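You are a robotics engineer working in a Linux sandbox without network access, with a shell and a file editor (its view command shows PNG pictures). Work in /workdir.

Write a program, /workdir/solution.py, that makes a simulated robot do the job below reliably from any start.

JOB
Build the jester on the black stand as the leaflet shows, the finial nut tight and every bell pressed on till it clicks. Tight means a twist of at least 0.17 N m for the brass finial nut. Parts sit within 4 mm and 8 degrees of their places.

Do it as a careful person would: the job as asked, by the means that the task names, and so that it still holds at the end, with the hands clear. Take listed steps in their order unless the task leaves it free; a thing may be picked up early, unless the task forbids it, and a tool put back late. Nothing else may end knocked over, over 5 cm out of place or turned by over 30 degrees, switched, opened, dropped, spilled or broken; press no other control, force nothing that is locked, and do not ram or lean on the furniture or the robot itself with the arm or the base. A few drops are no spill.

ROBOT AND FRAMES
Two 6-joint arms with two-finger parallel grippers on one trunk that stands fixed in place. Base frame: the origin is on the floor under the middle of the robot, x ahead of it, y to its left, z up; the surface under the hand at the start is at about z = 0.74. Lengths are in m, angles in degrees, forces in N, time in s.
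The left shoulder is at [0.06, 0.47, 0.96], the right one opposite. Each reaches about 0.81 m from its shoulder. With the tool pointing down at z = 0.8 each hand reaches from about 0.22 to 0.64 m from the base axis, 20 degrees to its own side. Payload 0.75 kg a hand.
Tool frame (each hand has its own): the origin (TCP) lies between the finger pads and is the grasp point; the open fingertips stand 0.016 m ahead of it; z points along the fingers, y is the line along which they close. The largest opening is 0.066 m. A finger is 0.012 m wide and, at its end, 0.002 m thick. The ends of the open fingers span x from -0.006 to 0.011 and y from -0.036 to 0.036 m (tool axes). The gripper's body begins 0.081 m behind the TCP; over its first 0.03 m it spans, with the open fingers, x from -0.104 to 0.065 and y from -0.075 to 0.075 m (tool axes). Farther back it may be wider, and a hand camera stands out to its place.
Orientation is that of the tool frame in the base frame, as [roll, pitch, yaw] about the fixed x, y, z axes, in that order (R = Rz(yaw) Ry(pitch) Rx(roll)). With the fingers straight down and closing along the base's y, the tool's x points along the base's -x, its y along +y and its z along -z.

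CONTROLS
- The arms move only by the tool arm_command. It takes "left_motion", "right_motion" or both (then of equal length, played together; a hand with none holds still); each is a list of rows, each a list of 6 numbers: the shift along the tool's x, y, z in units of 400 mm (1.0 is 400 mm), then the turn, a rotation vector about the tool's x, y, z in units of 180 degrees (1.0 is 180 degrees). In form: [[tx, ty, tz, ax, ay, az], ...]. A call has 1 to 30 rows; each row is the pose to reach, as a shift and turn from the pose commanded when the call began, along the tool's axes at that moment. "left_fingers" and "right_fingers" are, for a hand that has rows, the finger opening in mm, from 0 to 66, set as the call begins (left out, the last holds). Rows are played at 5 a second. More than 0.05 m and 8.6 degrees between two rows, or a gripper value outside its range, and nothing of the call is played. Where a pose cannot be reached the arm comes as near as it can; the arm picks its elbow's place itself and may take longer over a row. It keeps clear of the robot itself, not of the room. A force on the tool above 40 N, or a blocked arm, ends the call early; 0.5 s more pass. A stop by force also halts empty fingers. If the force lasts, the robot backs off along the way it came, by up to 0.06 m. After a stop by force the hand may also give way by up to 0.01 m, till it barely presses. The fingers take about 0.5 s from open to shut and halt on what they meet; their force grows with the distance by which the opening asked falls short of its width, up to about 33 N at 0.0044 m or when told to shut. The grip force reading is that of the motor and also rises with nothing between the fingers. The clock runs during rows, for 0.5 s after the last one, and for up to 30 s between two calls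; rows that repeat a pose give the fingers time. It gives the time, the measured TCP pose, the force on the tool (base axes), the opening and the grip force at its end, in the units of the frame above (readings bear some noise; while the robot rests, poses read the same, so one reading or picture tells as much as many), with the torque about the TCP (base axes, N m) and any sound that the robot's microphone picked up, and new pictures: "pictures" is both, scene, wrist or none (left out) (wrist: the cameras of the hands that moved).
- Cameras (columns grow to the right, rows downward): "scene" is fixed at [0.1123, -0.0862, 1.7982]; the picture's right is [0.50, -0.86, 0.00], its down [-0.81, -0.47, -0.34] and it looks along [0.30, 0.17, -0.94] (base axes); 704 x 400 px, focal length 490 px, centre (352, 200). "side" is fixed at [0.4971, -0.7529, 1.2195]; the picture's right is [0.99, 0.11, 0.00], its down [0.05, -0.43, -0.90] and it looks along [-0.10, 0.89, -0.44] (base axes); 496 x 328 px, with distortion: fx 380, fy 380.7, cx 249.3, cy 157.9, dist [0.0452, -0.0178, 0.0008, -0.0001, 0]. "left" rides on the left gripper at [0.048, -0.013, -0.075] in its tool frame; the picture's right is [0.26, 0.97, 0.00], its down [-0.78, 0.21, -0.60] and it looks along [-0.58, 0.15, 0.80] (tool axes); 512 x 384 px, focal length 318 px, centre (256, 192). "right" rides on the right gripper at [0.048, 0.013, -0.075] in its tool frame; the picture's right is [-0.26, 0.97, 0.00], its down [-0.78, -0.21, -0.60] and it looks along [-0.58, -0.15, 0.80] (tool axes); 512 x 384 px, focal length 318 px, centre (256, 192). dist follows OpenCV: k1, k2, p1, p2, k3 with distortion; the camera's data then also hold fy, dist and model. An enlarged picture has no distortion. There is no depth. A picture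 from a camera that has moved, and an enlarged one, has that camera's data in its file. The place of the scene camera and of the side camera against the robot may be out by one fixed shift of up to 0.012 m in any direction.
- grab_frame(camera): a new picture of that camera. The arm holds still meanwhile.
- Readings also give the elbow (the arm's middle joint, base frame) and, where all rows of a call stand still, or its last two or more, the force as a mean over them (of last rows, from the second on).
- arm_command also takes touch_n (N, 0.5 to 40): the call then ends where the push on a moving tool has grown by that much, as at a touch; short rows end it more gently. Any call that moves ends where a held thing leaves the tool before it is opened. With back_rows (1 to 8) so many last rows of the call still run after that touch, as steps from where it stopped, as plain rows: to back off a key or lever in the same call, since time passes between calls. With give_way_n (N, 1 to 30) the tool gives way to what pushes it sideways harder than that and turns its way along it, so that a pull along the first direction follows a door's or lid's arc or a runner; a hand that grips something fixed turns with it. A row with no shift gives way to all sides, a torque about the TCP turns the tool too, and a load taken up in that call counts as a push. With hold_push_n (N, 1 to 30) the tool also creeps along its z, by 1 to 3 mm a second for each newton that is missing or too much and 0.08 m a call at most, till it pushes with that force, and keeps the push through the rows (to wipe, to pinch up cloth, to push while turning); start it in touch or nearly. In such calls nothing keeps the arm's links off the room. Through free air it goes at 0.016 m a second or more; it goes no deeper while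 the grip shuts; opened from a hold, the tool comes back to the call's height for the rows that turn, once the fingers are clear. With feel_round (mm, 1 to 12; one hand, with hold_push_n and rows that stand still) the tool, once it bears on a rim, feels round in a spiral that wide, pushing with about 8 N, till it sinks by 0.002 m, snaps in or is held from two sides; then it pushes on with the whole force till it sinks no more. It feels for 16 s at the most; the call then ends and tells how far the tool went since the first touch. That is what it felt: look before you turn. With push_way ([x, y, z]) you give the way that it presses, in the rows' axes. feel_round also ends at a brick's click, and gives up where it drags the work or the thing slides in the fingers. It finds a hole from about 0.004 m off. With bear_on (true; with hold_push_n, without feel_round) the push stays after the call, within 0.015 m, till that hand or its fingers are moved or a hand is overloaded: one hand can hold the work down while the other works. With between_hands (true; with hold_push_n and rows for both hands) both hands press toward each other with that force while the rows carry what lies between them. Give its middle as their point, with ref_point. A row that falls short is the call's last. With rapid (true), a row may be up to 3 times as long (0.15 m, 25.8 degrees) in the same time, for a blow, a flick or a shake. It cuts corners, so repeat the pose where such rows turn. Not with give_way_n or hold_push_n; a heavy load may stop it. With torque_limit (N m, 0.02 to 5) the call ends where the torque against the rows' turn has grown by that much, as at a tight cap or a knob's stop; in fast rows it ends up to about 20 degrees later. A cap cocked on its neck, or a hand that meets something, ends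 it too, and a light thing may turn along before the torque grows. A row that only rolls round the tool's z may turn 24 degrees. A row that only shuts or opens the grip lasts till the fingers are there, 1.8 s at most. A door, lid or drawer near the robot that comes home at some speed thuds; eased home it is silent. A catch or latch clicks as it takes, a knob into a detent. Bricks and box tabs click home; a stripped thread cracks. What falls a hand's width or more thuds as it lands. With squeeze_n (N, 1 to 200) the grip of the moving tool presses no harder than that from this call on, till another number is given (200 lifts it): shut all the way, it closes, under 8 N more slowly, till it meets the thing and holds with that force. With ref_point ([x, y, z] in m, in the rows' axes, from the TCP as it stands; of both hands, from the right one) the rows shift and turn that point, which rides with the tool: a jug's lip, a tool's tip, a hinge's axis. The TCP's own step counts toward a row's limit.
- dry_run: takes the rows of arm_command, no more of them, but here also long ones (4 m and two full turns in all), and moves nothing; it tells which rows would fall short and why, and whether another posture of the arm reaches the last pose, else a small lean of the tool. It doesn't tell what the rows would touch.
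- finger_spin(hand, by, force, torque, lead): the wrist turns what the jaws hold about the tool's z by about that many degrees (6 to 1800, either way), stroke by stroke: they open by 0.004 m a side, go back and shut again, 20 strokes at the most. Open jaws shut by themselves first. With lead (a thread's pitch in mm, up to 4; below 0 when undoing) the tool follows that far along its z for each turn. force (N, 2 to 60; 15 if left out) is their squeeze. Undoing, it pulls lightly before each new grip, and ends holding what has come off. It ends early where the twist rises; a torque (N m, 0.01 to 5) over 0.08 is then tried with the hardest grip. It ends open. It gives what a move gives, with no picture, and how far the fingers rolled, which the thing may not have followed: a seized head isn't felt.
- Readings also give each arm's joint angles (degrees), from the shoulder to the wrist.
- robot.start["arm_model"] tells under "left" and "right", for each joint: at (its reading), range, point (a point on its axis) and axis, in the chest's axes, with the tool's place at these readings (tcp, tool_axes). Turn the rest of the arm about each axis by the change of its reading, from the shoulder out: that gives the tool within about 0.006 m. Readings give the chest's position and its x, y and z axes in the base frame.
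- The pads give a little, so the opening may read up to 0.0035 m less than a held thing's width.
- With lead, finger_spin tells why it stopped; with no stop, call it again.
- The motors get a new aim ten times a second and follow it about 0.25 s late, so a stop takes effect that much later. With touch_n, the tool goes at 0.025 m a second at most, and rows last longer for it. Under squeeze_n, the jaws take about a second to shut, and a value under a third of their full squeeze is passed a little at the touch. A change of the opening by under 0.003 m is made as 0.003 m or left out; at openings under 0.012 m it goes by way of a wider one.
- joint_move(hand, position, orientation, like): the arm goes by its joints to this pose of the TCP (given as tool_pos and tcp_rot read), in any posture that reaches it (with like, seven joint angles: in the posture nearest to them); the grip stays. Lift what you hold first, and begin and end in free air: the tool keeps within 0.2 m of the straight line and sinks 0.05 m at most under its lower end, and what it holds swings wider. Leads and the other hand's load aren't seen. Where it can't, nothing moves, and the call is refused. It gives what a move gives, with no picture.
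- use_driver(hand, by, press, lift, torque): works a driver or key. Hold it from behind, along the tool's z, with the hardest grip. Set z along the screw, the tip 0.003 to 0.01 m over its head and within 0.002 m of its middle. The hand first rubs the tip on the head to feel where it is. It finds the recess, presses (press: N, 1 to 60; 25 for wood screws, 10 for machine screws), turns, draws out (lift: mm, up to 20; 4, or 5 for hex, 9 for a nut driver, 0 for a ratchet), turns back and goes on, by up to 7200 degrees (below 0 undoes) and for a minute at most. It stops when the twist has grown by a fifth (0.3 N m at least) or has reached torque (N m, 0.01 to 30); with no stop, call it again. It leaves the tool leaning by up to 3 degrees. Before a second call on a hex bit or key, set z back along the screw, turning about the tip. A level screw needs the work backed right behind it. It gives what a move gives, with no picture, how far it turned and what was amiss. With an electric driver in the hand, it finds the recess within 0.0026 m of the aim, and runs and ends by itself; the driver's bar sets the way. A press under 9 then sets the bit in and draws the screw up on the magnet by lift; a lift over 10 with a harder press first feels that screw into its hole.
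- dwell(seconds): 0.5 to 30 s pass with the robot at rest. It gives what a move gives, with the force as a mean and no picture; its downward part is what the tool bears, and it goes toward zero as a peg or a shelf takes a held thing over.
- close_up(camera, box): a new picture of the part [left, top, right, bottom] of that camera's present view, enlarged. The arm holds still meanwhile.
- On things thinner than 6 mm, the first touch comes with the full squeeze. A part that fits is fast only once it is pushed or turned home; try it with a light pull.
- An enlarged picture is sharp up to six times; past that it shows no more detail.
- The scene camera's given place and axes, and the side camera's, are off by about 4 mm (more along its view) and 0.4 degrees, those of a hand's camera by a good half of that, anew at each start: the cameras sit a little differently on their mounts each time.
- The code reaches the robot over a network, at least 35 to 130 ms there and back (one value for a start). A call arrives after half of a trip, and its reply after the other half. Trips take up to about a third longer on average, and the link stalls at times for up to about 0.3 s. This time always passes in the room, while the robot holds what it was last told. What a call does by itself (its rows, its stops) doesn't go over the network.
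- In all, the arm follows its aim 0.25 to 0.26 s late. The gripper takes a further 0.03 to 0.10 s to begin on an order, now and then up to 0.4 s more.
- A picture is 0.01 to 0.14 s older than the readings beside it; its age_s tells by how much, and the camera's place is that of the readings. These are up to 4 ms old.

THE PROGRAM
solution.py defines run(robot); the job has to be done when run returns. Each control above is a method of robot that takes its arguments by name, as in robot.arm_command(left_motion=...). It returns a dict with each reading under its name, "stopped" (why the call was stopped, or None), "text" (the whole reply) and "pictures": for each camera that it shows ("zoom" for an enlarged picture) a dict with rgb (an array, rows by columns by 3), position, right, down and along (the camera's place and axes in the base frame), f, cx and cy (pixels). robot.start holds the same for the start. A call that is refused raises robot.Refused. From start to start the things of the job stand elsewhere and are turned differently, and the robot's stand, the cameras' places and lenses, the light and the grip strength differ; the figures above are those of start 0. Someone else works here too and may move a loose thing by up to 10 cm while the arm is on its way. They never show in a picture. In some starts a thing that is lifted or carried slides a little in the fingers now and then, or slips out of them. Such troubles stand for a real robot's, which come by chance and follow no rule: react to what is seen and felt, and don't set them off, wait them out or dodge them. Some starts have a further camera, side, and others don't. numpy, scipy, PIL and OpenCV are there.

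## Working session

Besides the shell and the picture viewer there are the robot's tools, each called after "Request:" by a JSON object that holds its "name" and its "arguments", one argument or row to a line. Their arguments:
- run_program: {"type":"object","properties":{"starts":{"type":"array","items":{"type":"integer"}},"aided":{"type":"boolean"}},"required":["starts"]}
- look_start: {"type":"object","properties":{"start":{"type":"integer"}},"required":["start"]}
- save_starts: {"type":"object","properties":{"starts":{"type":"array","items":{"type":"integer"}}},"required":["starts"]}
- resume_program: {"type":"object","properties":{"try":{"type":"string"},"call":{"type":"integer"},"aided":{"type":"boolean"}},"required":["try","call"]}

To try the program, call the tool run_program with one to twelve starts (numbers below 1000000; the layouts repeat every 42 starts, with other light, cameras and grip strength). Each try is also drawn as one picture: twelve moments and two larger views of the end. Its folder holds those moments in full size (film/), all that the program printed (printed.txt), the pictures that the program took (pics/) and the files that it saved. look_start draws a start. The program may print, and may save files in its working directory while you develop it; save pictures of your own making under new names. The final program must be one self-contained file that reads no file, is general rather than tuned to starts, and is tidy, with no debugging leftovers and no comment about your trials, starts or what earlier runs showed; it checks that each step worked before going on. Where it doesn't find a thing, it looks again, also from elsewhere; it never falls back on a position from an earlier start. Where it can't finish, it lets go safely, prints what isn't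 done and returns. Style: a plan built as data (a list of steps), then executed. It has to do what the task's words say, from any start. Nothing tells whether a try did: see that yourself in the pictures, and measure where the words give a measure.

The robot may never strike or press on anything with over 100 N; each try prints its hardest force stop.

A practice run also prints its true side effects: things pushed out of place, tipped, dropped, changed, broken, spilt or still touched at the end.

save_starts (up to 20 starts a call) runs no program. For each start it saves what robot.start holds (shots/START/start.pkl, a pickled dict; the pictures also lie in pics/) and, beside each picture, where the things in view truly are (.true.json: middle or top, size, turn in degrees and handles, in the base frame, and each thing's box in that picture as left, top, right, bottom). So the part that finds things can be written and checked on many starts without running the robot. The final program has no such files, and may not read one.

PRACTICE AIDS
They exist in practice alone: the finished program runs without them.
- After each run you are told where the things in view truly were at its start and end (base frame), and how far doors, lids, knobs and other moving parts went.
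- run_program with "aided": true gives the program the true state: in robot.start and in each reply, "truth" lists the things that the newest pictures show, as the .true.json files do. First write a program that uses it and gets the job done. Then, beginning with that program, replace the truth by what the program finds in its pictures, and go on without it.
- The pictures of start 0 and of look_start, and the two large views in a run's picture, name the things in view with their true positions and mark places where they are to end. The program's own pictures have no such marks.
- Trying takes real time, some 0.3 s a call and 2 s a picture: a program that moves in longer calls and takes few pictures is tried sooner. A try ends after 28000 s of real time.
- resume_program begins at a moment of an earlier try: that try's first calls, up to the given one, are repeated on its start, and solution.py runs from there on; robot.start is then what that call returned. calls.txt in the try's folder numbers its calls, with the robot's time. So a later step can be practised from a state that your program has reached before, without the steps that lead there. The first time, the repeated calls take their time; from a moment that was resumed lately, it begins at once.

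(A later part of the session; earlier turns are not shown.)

```bash
cd /workdir && wc -l src/*.py && cat src/a_geometry.py src/b_shapes.py
```

```text
   124 src/a_geometry.py
   313 src/b_shapes.py
   118 src/c_chain.py
   196 src/d_picture.py
   156 src/e_fit.py
   174 src/f_arm.py
   239 src/g_bench.py
   172 src/h_search.py
   158 src/i_handling.py
   102 src/j_survey.py
   207 src/k_hands.py
   293 src/l_fitting.py
   119 src/m_nut.py
   174 src/n_plan.py
  2545 total
"""Builds the jester on its stand, step by step as the leaflet shows."""
import contextlib
import functools
import itertools
from dataclasses import dataclass

import cv2
import numpy as np
from numpy.linalg import norm
from scipy.interpolate import CubicSpline
from scipy.ndimage import gaussian_filter1d, median_filter
from scipy.spatial import cKDTree
from scipy.spatial.transform import Rotation

MM = 1e-3
DEG = np.pi / 180
X, Y, Z = np.eye(3)
TABLE_Z = 0.740
MAT_Z = 0.749
MAT_HALF = np.array([0.16, 0.40])
FULLY_OPEN = 0.066


class Setback(Exception):
    """An attempt did not work; the step may be tried again."""


class NoWay(Setback):
    """No free way was found for an arm, so it has not moved."""


# ---------------------------------------------------------------- frames

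def unit(v):
    v = np.asarray(v, float)
    return v / np.maximum(norm(v, axis=-1, keepdims=True), 1e-12)


def dot(a, b):
    return np.einsum('...i,...i', a, b)


def frame(rotvec=(0, 0, 0), origin=(0, 0, 0)):
    """4 x 4 frames from rotation vectors and origins; both may be stacks."""
    rotvec, origin = np.broadcast_arrays(np.asarray(rotvec, float), np.asarray(origin, float))
    lead = rotvec.shape[:-1]
    out = np.zeros(lead + (4, 4))
    out[..., :3, :3] = Rotation.from_rotvec(rotvec.reshape(-1, 3).copy()).as_matrix().reshape(lead + (3, 3))
    out[..., :3, 3] = origin
    out[..., 3, 3] = 1
    return out


def axes(x, y, z, origin):
    columns = np.stack(np.broadcast_arrays(x, y, z, origin), -1)
    return np.concatenate([columns, np.broadcast_to([0, 0, 0, 1.], columns.shape[:-2] + (1, 4))], -2)


def shift(by):
    return axes(X, Y, Z, np.asarray(by, float))


def turn(axis, angle):
    return frame(np.multiply.outer(angle, axis))


def inverse(pose):
    return np.linalg.inv(pose)


def origin(pose):
    return pose[..., :3, 3]


def swing(pose, vectors):
    return vectors @ np.swapaxes(pose[..., :3, :3], -1, -2)


def carry(pose, points):
    points = np.asarray(points, float)
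    return swing(pose, points) + (origin(pose) if points.ndim == 1 else origin(pose)[..., None, :])


def rotvec_of(pose):
    return Rotation.from_matrix(pose[..., :3, :3].reshape(-1, 3, 3)).as_rotvec().reshape(pose.shape[:-2] + (3,))


def gap(start, end):
    """Shift and turn (outer axes, about the frame's own origin) that lead from start to end."""
    return np.concatenate([origin(end) - origin(start), rotvec_of(end @ inverse(start))], -1)


def nudged(pose, step):
    """The converse of gap."""
    step = np.asarray(step, float)
    out = frame(step[..., 3:]) @ pose
    out[..., :3, 3] = origin(pose) + step[..., :3]
    return out


def spread(metres, degrees):
    """Covariance of a pose from the standard deviations of its shift and turn."""
    return np.diag(np.r_[np.broadcast_to(metres, 3), np.broadcast_to(degrees, 3) * DEG] ** 2)


def azimuth(v):
    return np.arctan2(v[..., 1], v[..., 0])


def wrapped(value, period=2 * np.pi):
    return (value + period / 2) % period - period / 2


def lattice(*ranges):
    return np.array(list(itertools.product(*ranges)), float)


def cheapest(options):
    return min(options, key=lambda option: option[0])


def tool_axes(heading, tilt, roll=0.):
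    """Fingers down, leaning by tilt toward the heading, then rolled about themselves."""
    return turn(Z, heading) @ turn(Y, np.pi - np.asarray(tilt)) @ turn(Z, roll)


# ---------------------------------------------------------------- shapes

ANY, PURPLE, YELLOW, RED, GREEN, WHITE, DARK, WOOD, SILVER = PAINTS = range(9)


def polygon(radii, count):
    """Points round a closed outline whose corners lie at equal angles."""
    angles = np.linspace(0, 2 * np.pi, len(radii) + 1)
    corners = np.append(radii, radii[0]) * np.exp(1j * angles)
    return np.interp(np.arange(count) * 2 * np.pi / count, angles, corners)


def square(side):
    return [side / 2, side / 2 ** 0.5] * 4


def loft(sections, paints, count=32, at=(0, 0)):
    """Level outlines (radius or corner radii, height; in mm), and the paint between each two."""
    rings = []
    for radii, height in sections:
        flat = polygon(radii if np.ndim(radii) else [radii] * count, count) + complex(*at)
        rings.append(np.stack([flat.real, flat.imag, np.full(count, height)], -1))
    return np.array(rings) * MM, paints


def bar(sections, paint=DARK):
    """A closed run of rectangles (height, x from, x to, y from, y to; in mm)."""
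    rings = [[(x1, y0, z), (x1, y1, z), (x0, y1, z), (x0, y0, z)] for z, x0, x1, y0, y1 in sections]
    ends = [0.99 * np.mean(ring, 0) + 0.01 * np.array(ring) for ring in (rings[0], rings[-1])]
    return np.array(ends[:1] + rings + ends[1:]) * MM, paint


def subdivided(counts):
    """For items cut into so many pieces: each piece's item, and the share of it at the piece's middle."""
    item = np.repeat(np.arange(len(counts)), counts)
    return item, (np.arange(len(item)) - (np.cumsum(counts) - counts)[item] + 0.5) / counts[item]


class Shape:
    """A painted surface of four-cornered faces, with points along its edges and all over its skin."""

    def __init__(self, *lofts, grain=2 * MM, middle=None):
        quads, paints, neighbours = [], [], []
        for rings, paint in lofts:
            ahead = np.roll(rings, -1, 1)
            faces = np.stack([rings[:-1], ahead[:-1], ahead[1:], rings[1:]], 2)
            index = sum(map(len, quads)) + np.arange(faces[..., 0, 0].size).reshape(faces.shape[:2])
            neighbours.append(np.stack([np.roll(index, -1, 1), np.r_[index[1:], index[-1:]]], -1).reshape(-1, 2))
            paints.append(np.array([np.broadcast_to(p, index.shape[1]) for p in
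                                    (paint if isinstance(paint, list) else [paint] * len(index))]).ravel())
            quads.append(faces.reshape(-1, 4, 3))
        self.quads, self.paints = np.concatenate(quads), np.concatenate(paints)
        a, b, c, d = np.moveaxis(self.quads, 1, 0)
        self.normals = unit(np.cross(c - a, d - b))
        self.middle = (a.min(0) + c.max(0)) / 2 if middle is None else middle
        self.radius = norm(self.quads - self.middle, axis=-1).max()

        starts, runs = np.r_[b, c], np.r_[c - b, d - c]
        lengths = norm(runs, axis=1)
        counts = (lengths / (0.7 * grain)).astype(int) + 1
        edge, share = subdivided(counts)
        self.points, self.runs = starts[edge] + share[:, None] * runs[edge], (runs / counts[:, None])[edge]
        self.sides = np.stack([np.tile(np.arange(len(a)), 2), np.concatenate(neighbours).T.ravel()], -1)[edge]
        self.marked = ((dot(*self.normals[self.sides.T]) < np.cos(28 * DEG))
                       | np.not_equal(*self.paints[self.sides.T]))

        face, u = subdivided((np.maximum(norm(b - a, axis=1), norm(c - d, axis=1)) * 2 / grain).astype(int) + 1)
        low, high = a[face] + u[:, None] * (b - a)[face], d[face] + u[:, None] * (c - d)[face]
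        strip, v = subdivided((norm(high - low, axis=1) * 2 / grain).astype(int) + 1)
        skin = low[strip] + v[:, None] * (high - low)[strip]
        kept = sparse(skin, grain)
        self.skin, self.skin_faces = skin[kept], face[strip[kept]]


def sparse(points, grain):
    """The numbers of some of the points, about a grain apart."""
    return np.unique(np.round(points / grain) @ [1, 1e3, 1e6], return_index=True)[1]


def thinned(points, grain):
    return points[sparse(points, grain)]


def ring_of(radius, count, first=0.):
    angles = first + np.arange(count) * 2 * np.pi / count
    return radius * np.stack([np.cos(angles), np.sin(angles)], -1)


def bored(sections, paints, count=32):
    """A loft with the square hole for the post through it."""
    ends = [(square(8.4), sections[k][1]) for k in (0, -1)]
    return loft(ends[:1] + sections + ends[::-1], [ANY] + paints + [DARK], count)


def dots(radius):
    return [loft([(1.8, 4), (1.8, 4.02), (0.01, 4.02)], WHITE, 8, at) for at in ring_of(radius, 8)]


def pin(x, y, z):
    return loft([(2.3, z), (2.3, z + 3.2), (1.2, z + PIN_LENGTH), (0.01, z + PIN_LENGTH)], ANY, 12, (x, y))


def ruff_shape():
    rim, field = [58, 42.1, 76, 42.1] * 4, [55.15, 39.4, 70.55, 39.4] * 4
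    plate = bored([(rim, 0), (rim, 4), (field, 4), (15, 4), (15, 14.6), (11, 16)], [YELLOW] * 2 + [PURPLE] * 4)
    return Shape(plate, *dots(39), *[pin(*at) for at in RUFF_PINS])


def frill_shape():
    rim = [45, 29.1] * 8
    return Shape(bored([(rim, 0), (rim, 4), (13, 4), (13, 11.6), (9.5, 13)], [YELLOW] * 5), *dots(30.4))


def head_shape():
    heights = np.linspace(0, 56, 15)
    radii = CubicSpline(np.linspace(0, 56, 7), [12.7, 23.15, 26.55, 27.87, 27.7, 26.35, 24])(heights)
    face = np.where(abs(wrapped(np.arange(0.5, 48) * 7.5 - 45, 360)) < 97.5, WHITE, DARK)
    return Shape(bored(list(zip(radii, heights)), [face] * 14 + [np.where(face == WHITE, WHITE, ANY)], 48))


def crown_shape():
    band = bored([(29.4, 0), (29.5, 2.5), (30.1, 18.2), (30.2, 20.4), (28.6, 22)], [YELLOW, ANY, YELLOW, RED, RED], 48)
    hole = [(square(8.5), 22.02), (square(8.4), 22.02), (0.01, 22.02)]
    return Shape(band, *[loft(hole, [RED, DARK], 8, at) for at in ring_of(CROWN_HOLE[0], 4)])


def nut_shape():
    sections = [(0.01, 0), (11.3, 0), (12.5, 2.2), (12.5, 13.7), (4.8, 17.3), (6.5, 21.6), (4, 25.7), (0.01, 26.8)]
    return Shape(loft(sections, YELLOW), grain=1.5 * MM)


def bell_shape(radius, middle, paint, slits=()):
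    """slits: the headings of the dark slits across its top."""
    def arc(start, end, count, rise=0.):
        return [((radius + rise) * np.cos(a), middle + (radius + rise) * np.sin(a)) for a in np.linspace(start, end, count)]

    body = arc(np.arcsin((4.6 - middle) / radius), -0.06, 5) + [(radius + 0.55, middle)] + arc(0.06, 1.57, 9)
    slit = np.array([[(x, -0.4, z), (x, 0.4, z)] for x, z in arc(34 * DEG, 146 * DEG, 11, 0.15)]) * MM
    return Shape(loft([(0.01, 4), (2.5, 0), (6.25, 0), (6.25, 4)] + body, paint, 24),
                 *[(carry(turn(Z, heading * DEG), slit), DARK) for heading in slits], grain=1.5 * MM, middle=middle * MM * Z)


def horn_line(u):
    """Middle, direction and radius (mm) of a horn, from its foot (0) to its tip (8)."""
    knots = [(0, 0, 3.45, 8.4), (0.5, 0, 11.5, 8.6), (3.8, 0, 20.7, 8.3), (9.25, 0, 29.05, 7.65), (17.25, 0, 35.5, 7.05),
             (25.4, 0, 40.5, 6.45), (33.15, 0, 45.75, 5.85), (38.15, 0, 52.55, 5), (38.85, 0, 58.5, 4.65)]
    line = CubicSpline(range(9), knots, bc_type=((1, [0, 0, 8.5, 0]), (1, [0, 0, 6.5, -0.4])))
    return line(u)[:, :3], unit(line(u, 1)[:, :3]), line(u)[:, 3]


def horn_shape(paint):
    middles, ways, radii = horn_line(np.linspace(0, 8, 25))
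    rings = middles[:, None] + radii[:, None, None] * (ring_of(1, 20) @ np.stack([np.cross(Y, ways), 0 * ways + Y], 1))
    tenon = loft([(0.01, -TENON), (square(5.6), -TENON), (square(8.1), 3 - TENON), (square(8.1), 0)], WOOD, 8)
    bands = [loft([(0.01, low), (radius, low), (radius, high), (0.01, high)], YELLOW, 20, (x, 0))
             for x, radius, low, high in ((0, 8.4, 0, 3.45), (HORN_PIN[0], 5.45, 58.5, HORN_PIN[2]))]
    return Shape((rings * MM, paint), tenon, *bands, pin(*HORN_PIN), grain=1.5 * MM)


def stand_shape():
    foot = loft([(70, 0), (70, 12), (60, 15), (24.3, 17.3), (19.8, 29), (22, 37), (22, 38), (square(8), 38)], DARK, 48)
    post = loft([(square(8), 38), (square(8), 141), (square(5.6), 144), (0.01, 144)], YELLOW, 8)
    return Shape(foot, post, loft([(2.9, 144), (2.9, 154.4), (1.9, 156), (0.01, 156)], YELLOW, 16))


def rack_shape():
    socket = [(square(11), 24), (square(10.6), 24.02), (square(8.6), 23.6), (0.01, 23.6)]
    return Shape(bar([(z, -50, 50, -110, 110) for z in (0, 24)], WOOD),
                 *[loft(socket, [WOOD, ANY, DARK], 8, (0, y)) for y in (-84, -28, 28, 84)], grain=3 * MM)


def leaflet_shape():
    """With its prop; only the foot of the page is painted, as the hands' cameras see little more."""
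    sections = [(height, 0.577 * height, 155, -210, 210) for height in (0, 60, 260)]
    return Shape(bar(sections, [ANY, (ANY, ANY, WHITE, ANY), ANY, ANY]), grain=6 * MM)


def finger_shape(sides, opening=0):
    """One finger or both; only the edges of the front part are exact, so only those are kept."""
    rim = [(-1.4, 16), (8.4, 16), (20, -37.5), (28, -42), (31, -50), (24, -72), (-20, -72), (-25, -50), (-22, -37.5)]
    slot = [(2.1, -1.6), (2.2, -1.6), (9, -37.5), (11, -43), (19, -50), (19, -53), (-13, -53), (-13, -50), (-12, -37.5)]
    inner, outer = [7, 5.75, -0.1], [26, 22.7, 1.9]
    rings = np.array([[(x, opening / 2 + np.interp(z, [-72, -37.5, 16], depths), z) for x, z in outline]
                      for outline, depths in ((rim, inner), (rim, outer), (slot, outer), (slot, inner), (rim, inner),
                                              (rim, np.add(inner, 0.01)))])
    shape = Shape(*[(rings[:, ::side] * [MM, side * MM, MM], DARK) for side in sides], grain=3 * MM)
    front = shape.points[:, 2] > -26 * MM
    shape.points, shape.runs, shape.sides, shape.marked = (
        values[front] for values in (shape.points, shape.runs, shape.sides, shape.marked))
    shape.skin = np.r_[shape.points, thinned(shape.skin, 7 * MM)]
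    return shape


POST_TOP = 156
PIN_LENGTH = 4.8
TENON = 18.3
RUFF_PINS = np.c_[ring_of(57, 4, 45 * DEG), [4] * 4]
CROWN_HOLE = np.array([22, 0, 22])
HORN_PIN = np.array([38.85, 0, 60.2])
FINGERS = {side: finger_shape([side]) for side in (1, -1)}
OPEN = finger_shape((1, -1), 66.4)
FINGERTIP = np.array([3.3, 0, 16]) * MM
PALM = Shape(bar([(-101, -19, 27, -76, 76), (-74, -19, 27, -76, 76)]),
             bar([(-94, 27, 66, -26, 26), (-72, 42, 62, -26, 26)]),
             bar([(-136, -39, 14, -18, 18), (-86, -39, 14, -18, 18)]),
             bar([(-140, -80, -39, -22, 22), (-120, -108, -39, -22, 22), (-96, -98, -90, -22, 22)]),
             loft([(1, -235), (38, -225), (38, -136), (1, -136)], DARK, 8), grain=12 * MM)
HAND = np.r_[finger_shape((1, -1), 16).skin, finger_shape((1, -1), 30).skin, PALM.skin]
FOREARM = Shape(bar([(-30, -20, 290, -35, 35), (30, -20, 290, -35, 35)]), grain=25 * MM)


# ---------------------------------------------------------------- kinds of things and how they are held

@dataclass
class Grasps:
    """Tool frames in a thing's own, each with the width held, the opening for going round it, and a cost."""
    frame: np.ndarray
    width: np.ndarray
    opening: np.ndarray
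    cost: np.ndarray

    def __getitem__(self, which):
        return Grasps(self.frame[which], self.width[which], self.opening[which], self.cost[which])


@dataclass(eq=False)
class Kind:
    """clarity: the share of its edges that a good close picture shows; lean: how far it may lie tilted;
    makeshifts: grasps that only serve to get it out of an awkward place."""
    name: str
    shape: Shape
    paint: int
    symmetry: int
    clarity: float
    lean: int = 0
    grasps: Grasps = None
    makeshifts: Grasps = None


@dataclass(eq=False)
class Thing:
    """host: the thing on which it has been fitted; lay: its pose when it was last picked up."""
    kind: Kind
    pose: np.ndarray
    host: 'Thing' = None
    lay: np.ndarray = None
    tries: int = 0

    @property
    def body(self):
        return self.kind.shape, self.pose

    @property
    def middle(self):
        return carry(self.pose, self.kind.shape.middle)


def round_grasps(width, height, floor, headings=range(0, 360, 15), lean_cost=2.5):
    """Grasps across a round body at a height, the fingertips staying above the floor (mm); then those from the side."""
    heading, pitch = lattice(headings, np.r_[np.arange(-52.5, 53, 7.5), -125, -100, -75, 75, 100, 125]).T * DEG
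    from_above = abs(pitch) < 1
    beyond = np.minimum((height - floor - 5 * abs(np.sin(pitch))) / np.cos(pitch), height - floor)
    beyond = np.where(from_above, beyond, 0.6 * (height - floor)) * MM
    frames = shift(height * MM * Z) @ tool_axes(heading, pitch) @ shift(beyond[:, None] * Z - FINGERTIP)
    widths = np.full(len(frames), width * MM)
    costs = np.where(from_above, lean_cost * (pitch - 0.1) ** 2, 14)
    grasps = Grasps(frames, widths, np.minimum(widths + 10 * MM, FULLY_OPEN), costs)
    return grasps[from_above], grasps[~from_above]


def horn_grasps(places, skews, depths, slack):
    """Across the horn at places along it, so many degrees askew, the fingertips so many mm past its middle."""
    line, _, girths = horn_line(np.linspace(0, 8, 31))
    line, girths = np.r_[line, np.outer([-3, -7, -11, -15], Z)], np.r_[girths, [4.7] * 4]
    roll, pitch, flip = lattice(range(0, 360, 12), range(-60, 61, 10), [0, 180]).T * DEG
    found = []
    for u, skew, depth in itertools.product(places, skews, depths):
        (middle,), (way,), (radius,) = horn_line([u]) if u > 0 else ([-11 * Z], [Z], [4.1])
        tips = (axes(way, Y, np.cross(way, Y), middle * MM) @ turn(X, roll) @ tool_axes(skew * DEG, pitch, flip)
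                @ shift((depth - 2.5 * abs(np.sin(pitch)))[:, None] * MM * Z))
        x, y, z = np.moveaxis(carry(inverse(tips), line * MM), -1, 0) / MM
        outside = np.hypot(np.maximum(z, 0), np.maximum(abs(x) - 5 + 0.3 * np.minimum(z, 0), 0))
        bulge = abs(y) + np.sqrt(np.maximum(girths ** 2 - outside ** 2, 0)) + 0.1 * np.minimum(z + 5, 0)
        excess = np.maximum(np.where(outside < girths, bulge, 0).max(1) - radius, 0)
        costs = pitch ** 2 + 0.5 * excess + 0.08 * (u - 2.8) ** 2 + ((5 - depth) / 3) ** 2
        columns = tips @ shift(-FINGERTIP), 0 * costs + 2 * MM * radius, 2 * MM * (radius + excess + slack), costs
        found.append([column[excess < 1.3 + 0.2 * abs(skew)] for column in columns])
    return Grasps(*map(np.concatenate, zip(*found)))


HORN_GRASPS = (horn_grasps(np.arange(0.8, 6.1, 0.75), [0], [5], 4),
               horn_grasps([-1, 0.7, 1.6, 2.5, 3.4, 4.3, 5.2, 6.1, 7], [-36, -18, 0, 18, 36], [3, 0.5], 2.2))
ROUND = 24
CLEAR_OF_NOSE = [*range(0, 91, 15), *range(180, 271, 15)]
LEAFLET = Kind('leaflet', leaflet_shape(), WHITE, 1, 0.6)
RACK = Kind('rack', rack_shape(), WOOD, 2, 0.7)
STAND = Kind('stand', stand_shape(), DARK, 4, 0.62)
RUFF = Kind('ruff', ruff_shape(), PURPLE, 4, 0.36, 5, *round_grasps(30, 11, 5.5))
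FRILL = Kind('frill', frill_shape(), YELLOW, 4, 0.55, 10, *round_grasps(26, 9.5, 5.2))
HEAD = Kind('head', head_shape(), WHITE, 1, 0.6, 120, *round_grasps(55.6, 31, 20, CLEAR_OF_NOSE))
CROWN = Kind('crown', crown_shape(), RED, 4, 0.4, 10, *round_grasps(59.6, 12, 4))
NUT = Kind('nut', nut_shape(), YELLOW, ROUND, 0.52, 120, *round_grasps(25, 9, 3))
SILVER_BELL = Kind('silver bell', bell_shape(9.5, 12.15, SILVER), SILVER, ROUND, 0.46, 120,
                   *round_grasps(19, 12.2, 5.5, lean_cost=6))
GOLD_BELL = Kind('gold bell', bell_shape(8.5, 11.3, YELLOW), YELLOW, ROUND, 0.5, 120,
                 *round_grasps(17, 11.3, 5, lean_cost=6))
RED_HORN = Kind('red horn', horn_shape(RED), RED, 1, 0.6, 150, *HORN_GRASPS)
GREEN_HORN = Kind('green horn', horn_shape(GREEN), GREEN, 1, 0.52, 150, *HORN_GRASPS)
HORNS, BELLS = (RED_HORN, GREEN_HORN), (SILVER_BELL, GOLD_BELL)
SLIT_BELLS = {SILVER_BELL: bell_shape(9.5, 12.15, SILVER, (0, 90)), GOLD_BELL: bell_shape(8.5, 11.3, YELLOW, (0, 90))}
STOCK = [RACK, LEAFLET, STAND, RUFF, FRILL, CROWN, HEAD, *HORNS * 2, NUT] + [GOLD_BELL] * 4 + [SILVER_BELL] * 4
```

```bash
cd /workdir && cat src/c_chain.py src/d_picture.py src/e_fit.py
```

```text
# ---------------------------------------------------------------- kinematics

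JOINT_AXES = np.array([Z, Y, Y, X, Y, X])
TOOL_AXES = axes(-Z, Y, X, np.zeros(3))
JOINT_LIMITS = np.array([[-170, -95, 22, -165, 14, -168], [170, 67, 170, 165, 121, 168]]) * DEG
GRACE = 3 * DEG


class Chain:
    """An arm's geometry: as its motors read it, and as it truly is once calibrated."""

    def __init__(self, model, chest, mount):
        points = np.array(model['point'])
        self.shoulder = points[1] + chest
        self.upper, self.fore = norm(points[3] - points[1]), norm(points[5] - points[3])
        self.hand = norm(model['tcp'] - points[5])
        rise = points[3] - points[1]
        self.crook = np.arctan2(dot(np.cross(Z, rise), model['axis'][1]), rise[2]) - model['at'][1] * DEG
        self.links = np.array([shift(self.shoulder), np.eye(4),
                               shift(carry(turn(Y, self.crook), self.upper * Z)) @ turn(Y, -np.pi / 2),
                               shift(self.fore * X), np.eye(4), np.eye(4)])
        self.last_link = shift(self.hand * X) @ TOOL_AXES
        self.mount = self.true_mount = mount
        self.assume(np.zeros((7, 6)))
        doubt = np.tile([1 * MM] * 3 + [0.15 * DEG] * 3, (7, 1))
        doubt[:6, 3:] += JOINT_AXES * np.array([[1], [1], [1], [3], [3], [4]]) * DEG
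        doubt[0] = [15 * MM, 15 * MM, 5 * MM, 0.5 * DEG, 0.5 * DEG, 1.5 * DEG]
        doubt[6] = [2.5 * MM] * 3 + [0.25 * DEG] * 3
        self.doubt = doubt.ravel()
        self.covariance = np.diag(self.doubt ** 2)

    def assume(self, errors):
        """Takes these shifts and turns of the six links and of the camera for the true ones."""
        flaws = frame(errors[:, 3:], errors[:, :3])
        self.errors, self.true_links, self.lens = errors, self.links @ flaws[:6], self.true_mount @ flaws[6]

    def fix_camera(self, mount):
        self.true_mount = mount
        self.doubt[-6:] = [0.4 * MM] * 3 + [0.1 * DEG] * 3
        self.assume(np.r_[self.errors[:6], np.zeros((1, 6))])

    def frames(self, q, true=True):
        """The frame before each joint, then the tool's."""
        out, pose = [], np.eye(4)
        turns = frame(q[..., None] * JOINT_AXES)
        for k, link in enumerate(self.true_links if true else self.links):
            out.append(pose @ link)
            pose = out[k] @ turns[..., k, :, :]
        return out + [pose @ self.last_link]

    def tool(self, q, true=True):
        return self.frames(q, true)[6]

    def jacobian(self, q, point=(0, 0, 0)):
        """Shift and turn, for each joint, of a point that rides with the tool."""
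        frames = self.frames(q)
        ways = np.array([swing(f, axis) for f, axis in zip(frames, JOINT_AXES)])
        arms = carry(frames[6], point) - origin(np.array(frames[:6]))
        return np.vstack([np.cross(ways, arms).T, ways.T])

    def read_joints(self, pose):
        """Joint angles at which the motors read this tool pose; elbow up and wrist bent down."""
        wrist = origin(pose) - self.hand * pose[..., :3, 2] - self.shoulder
        far = norm(wrist, axis=-1)
        bend = np.arccos(np.clip((far ** 2 - self.upper ** 2 - self.fore ** 2) / (2 * self.upper * self.fore), -1, 1))
        lean = np.arccos(wrist[..., 2] / far) - np.arctan2(self.fore * np.sin(bend),
                                                           self.upper + self.fore * np.cos(bend))
        waist = azimuth(wrist)
        r = turn(Y, np.pi / 2 - lean - bend) @ turn(Z, -waist) @ pose @ TOOL_AXES.T
        return np.stack([waist, lean - self.crook, bend + self.crook, np.arctan2(r[..., 1, 0], -r[..., 2, 0]),
                         np.arccos(np.clip(r[..., 0, 0], -1, 1)), np.arctan2(r[..., 0, 1], r[..., 0, 2])], -1)

    def joints(self, pose, rounds=3):
        """Joint angles that truly bring the tool to this pose."""
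        q = self.read_joints(pose)
        for _ in range(rounds):
            q = self.read_joints(pose @ inverse(self.tool(q)) @ self.tool(q, true=False))
        return q

    def predict(self, q):
        """The camera's true pose, and how it depends on the errors."""
        frames = self.frames(q)
        camera = frames[6] @ self.lens
        blocks = []
        for f in frames[:6] + [camera]:
            ways = np.broadcast_to(swing(f, np.eye(3)), camera[..., :3, :3].shape)
            blocks.append(np.block([[ways, 0 * ways], [np.cross(ways, origin(camera - f)[..., None, :]), ways]]))
        return camera, np.concatenate(blocks, -2).swapaxes(-1, -2)

    def calibrate(self, sightings):
        """Fits the errors to (joint angles, camera pose seen, its covariance); returns each one's misfit."""
        q, seen, covariances = map(np.array, zip(*sightings))
        weights = np.linalg.inv(covariances + READING_NOISE)
        for wariness in (0, 0, 0.05, 0.05):
            cameras, slopes = self.predict(q)
            offs = gap(cameras, seen)
            misfits = np.einsum('ni,nij,nj->n', offs, weights, offs)
            weighted = slopes.swapaxes(1, 2) @ weights / (1 + wariness * misfits)[:, None, None]
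            self.covariance = np.linalg.inv(np.diag(self.doubt ** -2.) + (weighted @ slopes).sum(0))
            pull = np.einsum('nij,nj->i', weighted, offs) - self.errors.ravel() / self.doubt ** 2
            self.assume(self.errors + (self.covariance @ pull).reshape(7, 6))
        return misfits


READING_NOISE = spread(0.25 * MM, 0.05)


def leeway(q):
    """How far the nearest joint is from its limit."""
    return np.minimum(q - JOINT_LIMITS[0], JOINT_LIMITS[1] - q).min(-1)


def strain(q, grace=0.):
    """How awkward a posture is; infinite where it lies beyond the limits by more than the grace."""
    cost = (42 * DEG / q[..., 2]) ** 5 + (q[..., 3] / 1.6) ** 2 + (q[..., 5] / 2.8) ** 2 + np.exp(-leeway(q) / (12 * DEG))
    return np.where(leeway(q) > -grace, cost, np.inf)


# ---------------------------------------------------------------- pictures and the mat's grid

GRID_PITCH = 0.05
GRID_LINES = (np.array([-150.5, -100, -50, 0, 50, 100, 150.5]) * MM,
              np.r_[-390.8, np.arange(-350, 351, 50), 390.2] * MM)
MAT_COLOUR = np.array([110., 126., 126.])


def stated_pose(data):
    pose = axes(data['right'], data['down'], data['along'], data['position'])
    return frame(rotvec_of(pose), origin(pose))


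def sample(image, uv):
    """Bilinear samples of an image at a stack of pixel places; nothing outside."""
    flat = np.clip(uv.reshape(-1, 2), -9, 9999).astype(np.float32)
    rows = np.resize(flat, (len(flat) // 1024 + 1, 1024, 2))
    values = cv2.remap(image, rows, None, cv2.INTER_LINEAR)
    return values.reshape((-1,) + image.shape[2:])[:len(flat)].reshape(uv.shape[:-1] + image.shape[2:])


def ramp(value, low, high):
    return np.clip((value - low) / (high - low), 0, 1)


def likenesses(colours):
    """For each paint, how well these colours go with it (0 to 1)."""
    if not colours.size:
        return np.zeros((len(PAINTS),) + colours.shape[:-1])
    hue, depth, light = np.moveaxis(cv2.cvtColor(colours, cv2.COLOR_RGB2HSV), -1, 0)

    def tint(middle, half, least):
        return ramp(abs(wrapped(hue - middle, 360)), 1.5 * half, half) * ramp(depth, least - 0.12, least)

    pale = ramp(depth, 0.36, 0.26)
    return np.array([np.ones_like(hue), tint(272, 22, 0.3), tint(47, 14, 0.58), tint(353, 14, 0.42),
                     tint(148, 22, 0.42), pale * ramp(light, 95, 135), ramp(light, 110, 70),
                     tint(36, 13, 0.25) * ramp(depth, 0.75, 0.62), ramp(depth, 0.6, 0.45) * ramp(light, 15, 45)])


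class Picture:
    """A picture with its camera's pose, which may be out by slack sideways and by doubt along its sight."""

    def __init__(self, data, pose, gain=1., slack=0.4 * MM):
        self.data, self.pose, self.slack, self.doubt = data, pose, slack, 0.
        self.rgb = (data['rgb'] * gain).astype(np.float32)
        self.focal = data['f']
        self.centre = np.array([data['cx'], data['cy']]) - 0.5
        self.size = np.array(self.rgb.shape[1::-1])
        self.hands = []
        self.blurs = {}

    def blurred(self, stride):
        level = round(2 * np.log2(stride))
        if level not in self.blurs:
            self.blurs[level] = cv2.GaussianBlur(self.rgb, (0, 0), 0.6 * 2 ** (level / 2))
        return self.blurs[level]

    def project(self, points):
        local = (points - origin(self.pose)) @ self.pose[:3, :3]
        return local[..., :2] / np.maximum(local[..., 2:], 1e-4) * self.focal + self.centre

    def shows(self, uv, margin=2):
        return ((uv > margin) & (uv < self.size - 1 - margin)).all(-1)

    def local_rays(self, uv):
        return np.concatenate([(uv - self.centre) / self.focal, np.ones(uv.shape[:-1] + (1,))], -1)

    def on_level(self, uv, height):
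        return on_level(self.pose, self.local_rays(uv), height)

    def pixels(self, stride):
        rows, columns = np.mgrid[0:self.size[1]:stride, 0:self.size[0]:stride]
        return np.stack([columns.ravel(), rows.ravel()], -1)

    def covered(self, bodies):
        """The pixels that show any of the (shape, pose) bodies, with a small margin."""
        mask = np.zeros(self.rgb.shape[:2], np.uint8)
        for shape, pose in bodies:
            corners = carry(pose, shape.quads[:, 0])
            corners = corners[carry(inverse(self.pose), corners)[:, 2] > 5 * MM]
            if len(corners):
                cv2.fillConvexPoly(mask, cv2.convexHull(np.round(self.project(corners)).astype(np.int32)), 1)
        return cv2.dilate(mask, np.ones((7, 7))) > 0

    def balance(self, places):
        """The gain that gives the mat its colour, if most of these places that are not hidden show it."""
        colours = sample(self.rgb, self.project(places))
        return MAT_COLOUR / np.median(colours[colours[:, 1] > 0.6 * np.percentile(colours[colours[:, 1] > 0, 1], 75)], 0)

    def ground(self):
        """+1 where the picture has the mat's colour, -1 where it has the table's."""
        red, green, blue = np.moveaxis(cv2.GaussianBlur(self.rgb, (0, 0), 1.5) + 1, -1, 0)
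        mat = (red < 1.08 * blue) & (blue < 1.45 * red) & (green ** 2 > 0.95 * red * blue) & (abs(green - 125) < 55)
        wood = (red > 1.25 * blue) & (red < 2.1 * blue) & (green > 95)
        return mat.astype(np.float32) - wood

    def grid_points(self, reach):
        """Middles of the thin light lines on the mat, and the direction across each."""
        width = max(1.3, 0.0005 * self.focal / reach)
        light = cv2.GaussianBlur(np.log(self.rgb.sum(2) + 10), (0, 0), width)
        dy, dx = np.gradient(light)
        (dxy, dxx), dyy = np.gradient(dx), np.gradient(dy, axis=0)
        angle = 0.5 * np.arctan2(-2 * dxy, dyy - dxx)
        split = np.hypot((dxx - dyy) / 2, dxy)
        curve = (dxx + dyy) / 2 - split - 1e-9
        offset = -(dx * np.cos(angle) + dy * np.sin(angle)) / curve
        on_mat = cv2.erode((self.ground() > 0).astype(np.uint8), np.ones((int(7 * width),) * 2), borderValue=0) > 0
        strength = -curve * width ** 2
        floor = max(0.007, 3 * np.median(abs(strength[on_mat]))) if on_mat.any() else 1
        rows, columns = np.nonzero(on_mat & (abs(offset) < 0.55) & (strength > floor) & (split > -0.3 * curve))
        across = np.stack([np.cos(angle[rows, columns]), np.sin(angle[rows, columns])], -1)
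        return np.stack([columns, rows], -1) + across * offset[rows, columns, None], across


def on_level(pose, local_rays, height):
    """Where rays from a camera meet a level plane."""
    rays, start = swing(pose, local_rays), origin(pose)[..., None, :]
    return start + rays * (height - start[..., 2:]) / np.minimum(rays[..., 2:], -1e-3)


def box_sum(image, size):
    return cv2.boxFilter(image, -1, size, normalize=False, borderType=cv2.BORDER_CONSTANT)


def find_mat(pictures):
    """The mat's frame as a fixed camera shows it, and the share of the mat that is seen."""
    cell = 4 * MM
    xs, ys = np.arange(0.15, 0.85, cell), np.arange(-0.8, 0.8, cell)
    ground = np.sign(sum(picture.ground() for picture in pictures))
    inner = tuple(int(n) | 1 for n in 2 * MAT_HALF[::-1] / cell)
    outer = tuple(n + 12 for n in inner)
    places = np.stack(np.broadcast_arrays(xs[:, None], ys, MAT_Z), -1)
    found = []
    for yaw in np.arange(-8, 8.1, 0.5) * DEG:
        turned = carry(turn(Z, yaw), places)
        plan = sample(ground, pictures[0].project(turned))
        inside = box_sum(plan, inner)
        score = 3 * inside - 2 * box_sum(plan, outer)
        best = np.unravel_index(score.argmax(), score.shape)
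        found.append((score[best], frame(yaw * Z, turned[best]), inside[best] / np.prod(inner)))
    return max(found, key=lambda f: f[0])[1:]


def grid_guess(picture, rays, along, pose):
    """A first camera pose over the mat (in its frame) when the given one may be several degrees out."""
    tilts = np.arange(-6, 6.1, 2)
    poses = nudged(pose, lattice([0], [0], [-0.006, 0.006], tilts * DEG, tilts * DEG, np.arange(-12, 12.1, 1.5) * DEG))
    stride = len(rays) // 700 + 1
    rays, along = rays[::stride], along[::stride]
    run = abs(on_level(pose, along, 0) - on_level(pose, rays, 0))
    family = np.stack([run[:, 0] < run[:, 1], run[:, 0] >= run[:, 1]], -1)
    waves = (np.exp(2j * np.pi / GRID_PITCH * on_level(poses, rays, 0)[..., :2]) * family).sum(1)
    best = abs(waves).sum(1).argmax()
    slides = (lattice([-1, 0, 1], [-1, 0, 1]) - np.angle(waves[best]) / (2 * np.pi)) * GRID_PITCH
    pixels = picture.pixels(4)
    places = on_level(poses[best], picture.local_rays(pixels), 0)[:, :2]
    inside = (abs(places + slides[:, None]) < MAT_HALF).all(-1)
    agreement = inside @ sample(picture.ground(), pixels) - 2000 * norm(slides, axis=1)
    return shift(np.r_[slides[agreement.argmax()], 0]) @ poses[best]


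def locate_on_grid(picture, mat, covariance):
    """The camera's pose as the mat's grid shows it, with its covariance; None if the grid doesn't tell."""
    start = pose = inverse(mat) @ picture.pose
    uv, across = picture.grid_points(1.2 * pose[2, 3])
    near = norm(on_level(pose, picture.local_rays(uv), 0) - origin(pose), axis=1) < min(0.55, 3.5 * pose[2, 3])
    if near.sum() < 150:
        return None
    uv, across = uv[near], across[near]
    rays, along = picture.local_rays(uv), picture.local_rays(uv + across[:, ::-1] * [-1, 1])
    beside = picture.local_rays(uv + across)
    if np.trace(covariance[3:, 3:]) > (1.2 * DEG) ** 2:
        pose = grid_guess(picture, rays, along, pose)
    prior = np.linalg.inv(100 * covariance)
    for tolerance in (6, 5, 4, 3, 2, 1.5, 1, 0.7, 0.5, 0.5):
        places = on_level(pose, rays, 0)
        run = abs(unit(on_level(pose, along, 0) - places))
        normals = np.where(run[:, :1] < run[:, 1:2], X, Y)
        offs = [places[:, k, None] - GRID_LINES[k] for k in (0, 1)]
        offs = np.stack([o[np.arange(len(o)), abs(o).argmin(1)] for o in offs], -1)
        pixel = abs(dot(on_level(pose, beside, 0) - places, normals)) + 1e-6
        misses = dot(offs, normals[:, :2]) / pixel
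        arms = places - origin(pose)
        pushes = normals - Z * (dot(arms, normals) / arms[:, 2])[:, None]
        slope = np.hstack([pushes, np.cross(arms, pushes)]) / pixel[:, None]
        usable = (run[:, :2].min(1) < 0.3) & (abs(places[:, :2]) < MAT_HALF).all(1)
        weights = usable / (1 + (misses / tolerance) ** 2) ** 2 / 0.8 ** 2
        normal = slope.T @ (slope * weights[:, None]) + prior
        pose = nudged(pose, np.linalg.solve(normal, prior @ gap(pose, start) - slope.T @ (weights * misses)))
    if (usable & (abs(misses) < 0.8)).sum() < max(120, 0.4 * len(uv)):
        return None
    to_room = np.kron(np.eye(2), mat[:3, :3])
    return mat @ pose, to_room @ np.linalg.inv(normal) @ to_room.T


# ---------------------------------------------------------------- fitting shapes to pictures

def nearest_faces(picture, bodies, uv):
    """Depth and paint of the nearest face of the (shape, pose) bodies at each pixel place."""
    depths, paints = np.full(len(uv), np.inf), np.full(len(uv), -1)
    for shape, pose in bodies if len(uv) else ():
        local = inverse(picture.pose) @ pose
        middle = carry(local, shape.middle)
        rays = picture.local_rays(uv)
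        near = np.nonzero(norm(np.cross(unit(rays), middle), axis=1) < shape.radius)[0]
        if not len(near):
            continue
        quads, normals = carry(local, shape.quads), swing(local, shape.normals)
        heights = dot(quads.mean(1), normals)
        faces = np.nonzero((heights < 0) & (quads[..., 2].min(1) > MM))[0]
        corners = quads[faces, :, :2] / quads[faces, :, 2:]
        (left, top), (right, bottom), (u, v) = corners.min(1).T, corners.max(1).T, rays[near, :2].T[..., None]
        ray, face = np.nonzero((u > left) & (u < right) & (v > top) & (v < bottom))
        ray, spokes, face = near[ray], corners[face] - rays[near[ray], None, :2], faces[face]
        ahead = np.roll(spokes, -1, 1)
        inside = (spokes[..., 0] * ahead[..., 1] < spokes[..., 1] * ahead[..., 0]).all(1)
        ray, face = ray[inside], face[inside]
        depth = heights[face] / np.minimum(dot(rays[ray], normals[face]), -1e-9)
        depth = np.clip(depth, quads[face, :, 2].min(1), quads[face, :, 2].max(1))
        np.minimum.at(depths, ray, depth)
        first = depth == depths[ray]
        paints[ray[first]] = shape.paints[face[first]]
    return depths, paints


class Edges:
    """Where a picture shows edges near those that a shape at a pose would have."""

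    def __init__(self, picture, shape, pose, others, reach):
        eye = carry(inverse(pose), origin(picture.pose))
        facing = (dot(shape.normals, eye - shape.quads.mean(1)) > 0)[shape.sides]
        keep = np.nonzero(facing.any(1) & (shape.marked | ~facing.all(1)))[0]
        points = carry(pose, shape.points[keep])
        depth = (points - origin(picture.pose)) @ picture.pose[:3, 2]
        uv = picture.project(points)
        run = picture.project(points + swing(pose, shape.runs[keep])) - uv
        across = unit(run[:, ::-1] * [-1, 1])
        outward = (facing[keep, :1].astype(int) - facing[keep, 1:]) * across * 0.1 * MM * picture.focal / depth[:, None]
        seen = picture.shows(uv, 3) & (depth > 0.02)
        bodies = [(shape, pose)] + others + picture.hands
        seen[seen] = nearest_faces(picture, bodies, (uv + outward)[seen])[0] > depth[seen] - 0.7 * MM
        keep, points, depth, self.uv, self.across = keep[seen], points[seen], depth[seen], uv[seen], across[seen]
        self.index = keep
        self.pixel = norm(eye - shape.middle) / picture.focal
        self.lengths = norm(run[seen], axis=1) * self.pixel

        stride = max(1., reach / self.pixel / 16, 0.12 * MM / self.pixel)
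        self.step = stride * self.pixel
        half = int(reach / self.step) + 4
        lines = self.uv[:, None] + self.across[:, None] * np.arange(-half, half + 1)[:, None] * stride
        colours = sample(picture.blurred(stride), lines + np.multiply.outer([-0.4, 0, 0.4], run[seen, None])).mean(0)
        change = norm(colours[:, 2:] - colours[:, :-2], axis=-1)
        before, here, after = change[:, :-2], change[:, 1:-1], change[:, 2:]
        peaks = (here > before) & (here >= after) & picture.shows(lines[:, 2:-2], 2 * stride)
        self.places = (np.arange(2 - half, half - 1) + peaks * (after - before)
                       / np.maximum(4 * here - 2 * before - 2 * after, 1e-6)) * self.step
        logs = np.log(colours + 12)
        contrast = ((logs[:, 3:-1] - logs[:, 1:-3]) ** 2).sum(-1)
        floor = 0.07 ** 2 + 20 * (np.percentile(contrast, 30) if contrast.size else 0)
        self.strengths = peaks * contrast ** 2 / (contrast ** 2 + min(floor, 0.2 ** 2) ** 2)
        paints = np.where(facing[keep], shape.paints[shape.sides[keep]], ANY)
        likeness = likenesses(colours)
        rows = np.arange(len(keep))
        for side, part in enumerate((slice(0, -4), slice(4, None))):
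            own, other = paints[:, side], paints[:, 1 - side]
            self.strengths *= 0.1 + 0.9 * likeness[np.where(own == WHITE, SILVER, own), rows, part]
            self.strengths *= 1 - 0.6 * likeness[other, rows, part] * ((own != other) & (other != ANY))[:, None]

        lateral = np.c_[self.across, -dot(self.across, picture.local_rays(self.uv)[:, :2])]
        pushes = swing(picture.pose, lateral) * (self.pixel * picture.focal / depth)[:, None]
        self.slopes = np.hstack([pushes, np.cross(points - origin(pose), pushes)])

    def support(self, moves, blur):
        """The length of edge that is borne out after each of many sets of moves across the edges."""
        if not len(self.uv):
            return np.zeros(len(moves))
        width = max(0.7, blur / self.step)
        field = np.minimum(gaussian_filter1d(self.strengths, width, mode='constant') * 2.5 * width, 1)
        field = np.pad(field, ((0, 0), (1, 1)))
        columns = np.clip(np.round(moves / self.step).astype(int) + field.shape[1] // 2, 0, field.shape[1] - 1)
        return field[np.arange(len(field)), columns] @ self.lengths

    def pulls(self, moves, blur):
        """How well each edge is borne out after these moves, and how much farther it should go."""
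        misses = self.places - moves[:, None]
        shares = self.strengths * np.exp(-0.5 * misses ** 2 / (blur ** 2 + (0.6 * self.step) ** 2))
        total = shares.sum(1)
        return np.minimum(total, 1), (shares * misses).sum(1) / (total + 1e-9)


@dataclass
class Fit:
    pose: np.ndarray
    covariance: np.ndarray
    share: float
    length: float

    @property
    def merit(self):
        return self.share * self.length

    def or_else(self, other, factor):
        """This fit, unless the other is better by the factor."""
        return other if other.merit > factor * self.merit else self


def fit(shape, pose, freedom, pictures, others=(), rounds=3):
    """The pose that best suits the pictures' edges; freedom's rows are the likely steps away from the given one."""
    size = len(freedom)
    state, slips = np.zeros(size), np.zeros((len(pictures), 3))
    span = np.sqrt(((freedom[:, None, :3] + np.cross(freedom[:, None, 3:], swing(pose, shape.skin[::20]))) ** 2)
                   .sum(0).max(1).mean())
    reach = np.clip(2.5 * span, 1.5 * MM, 14 * MM)
    for stage in range(rounds):
        views = [Edges(picture, shape, pose, list(others), reach) for picture in pictures]
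        slopes = []
        for k, (view, picture) in enumerate(zip(views, pictures)):
            doubt = picture.doubt * swing(picture.pose, picture.local_rays(picture.size / 2))
            slopes.append(np.zeros((len(view.uv), size + slips.size)))
            slopes[k][:, :size] = view.slopes @ freedom.T
            slopes[k][:, size + 3 * k:size + 3 * k + 3] = np.c_[view.across * picture.slack, view.slopes[:, :3] @ doubt]
        step = np.r_[np.zeros(size), slips.ravel()]
        if stage == 0 and span > MM:
            draws = np.random.default_rng(0).normal(size=(min(800, 10 * 3 ** size), size))
            for scale in (1.1, 0.45, 0.2):
                trials = step[:size] + np.r_[[0 * state], draws] * scale
                marks = sum(v.support(trials @ s[:, :size].T, span * scale / 4) for v, s in zip(views, slopes))
                step[:size] = trials[np.argmax((marks + 1e-9) * np.exp(-0.01 * (trials ** 2).sum(1)))]
        for blur in np.geomspace(reach / 5, max(reach / 14, 0.2 * MM), 6):
            normal, pull = np.eye(len(step)), -step - np.r_[state, 0 * slips.ravel()]
            length = 0.
            for view, slope in zip(views, slopes):
                borne, misses = view.pulls(slope @ step, blur)
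                length += borne @ view.lengths
                weights = borne * view.lengths / (2 * MM) / (blur ** 2 + (0.6 * view.step) ** 2)
                normal, pull = normal + slope.T @ (slope * weights[:, None]), pull + slope.T @ (weights * misses)
            step += np.linalg.solve(normal, pull)
        pose, state, slips = nudged(pose, step[:size] @ freedom), state + step[:size], step[size:]
        reach = max(reach / 3, 1.2 * MM)
    covariance = freedom.T @ np.linalg.inv(normal)[:size, :size] @ freedom
    return Fit(pose, covariance, length / (sum(view.lengths.sum() for view in views) + 5 * MM), length)


def free(metres, degrees, pose=np.eye(4), about=(0, 0, 0)):
    """Likely steps: along and about a frame's axes, the turns centred this far from the fitted origin."""
    ways = pose[:3, :3].T
    steps = np.block([[ways, np.zeros((3, 3))], [np.cross(about, ways), ways]])
    sizes = np.r_[np.broadcast_to(metres, 3), np.broadcast_to(degrees, 3) * DEG]
    return (steps * sizes[:, None])[sizes > 0]
```

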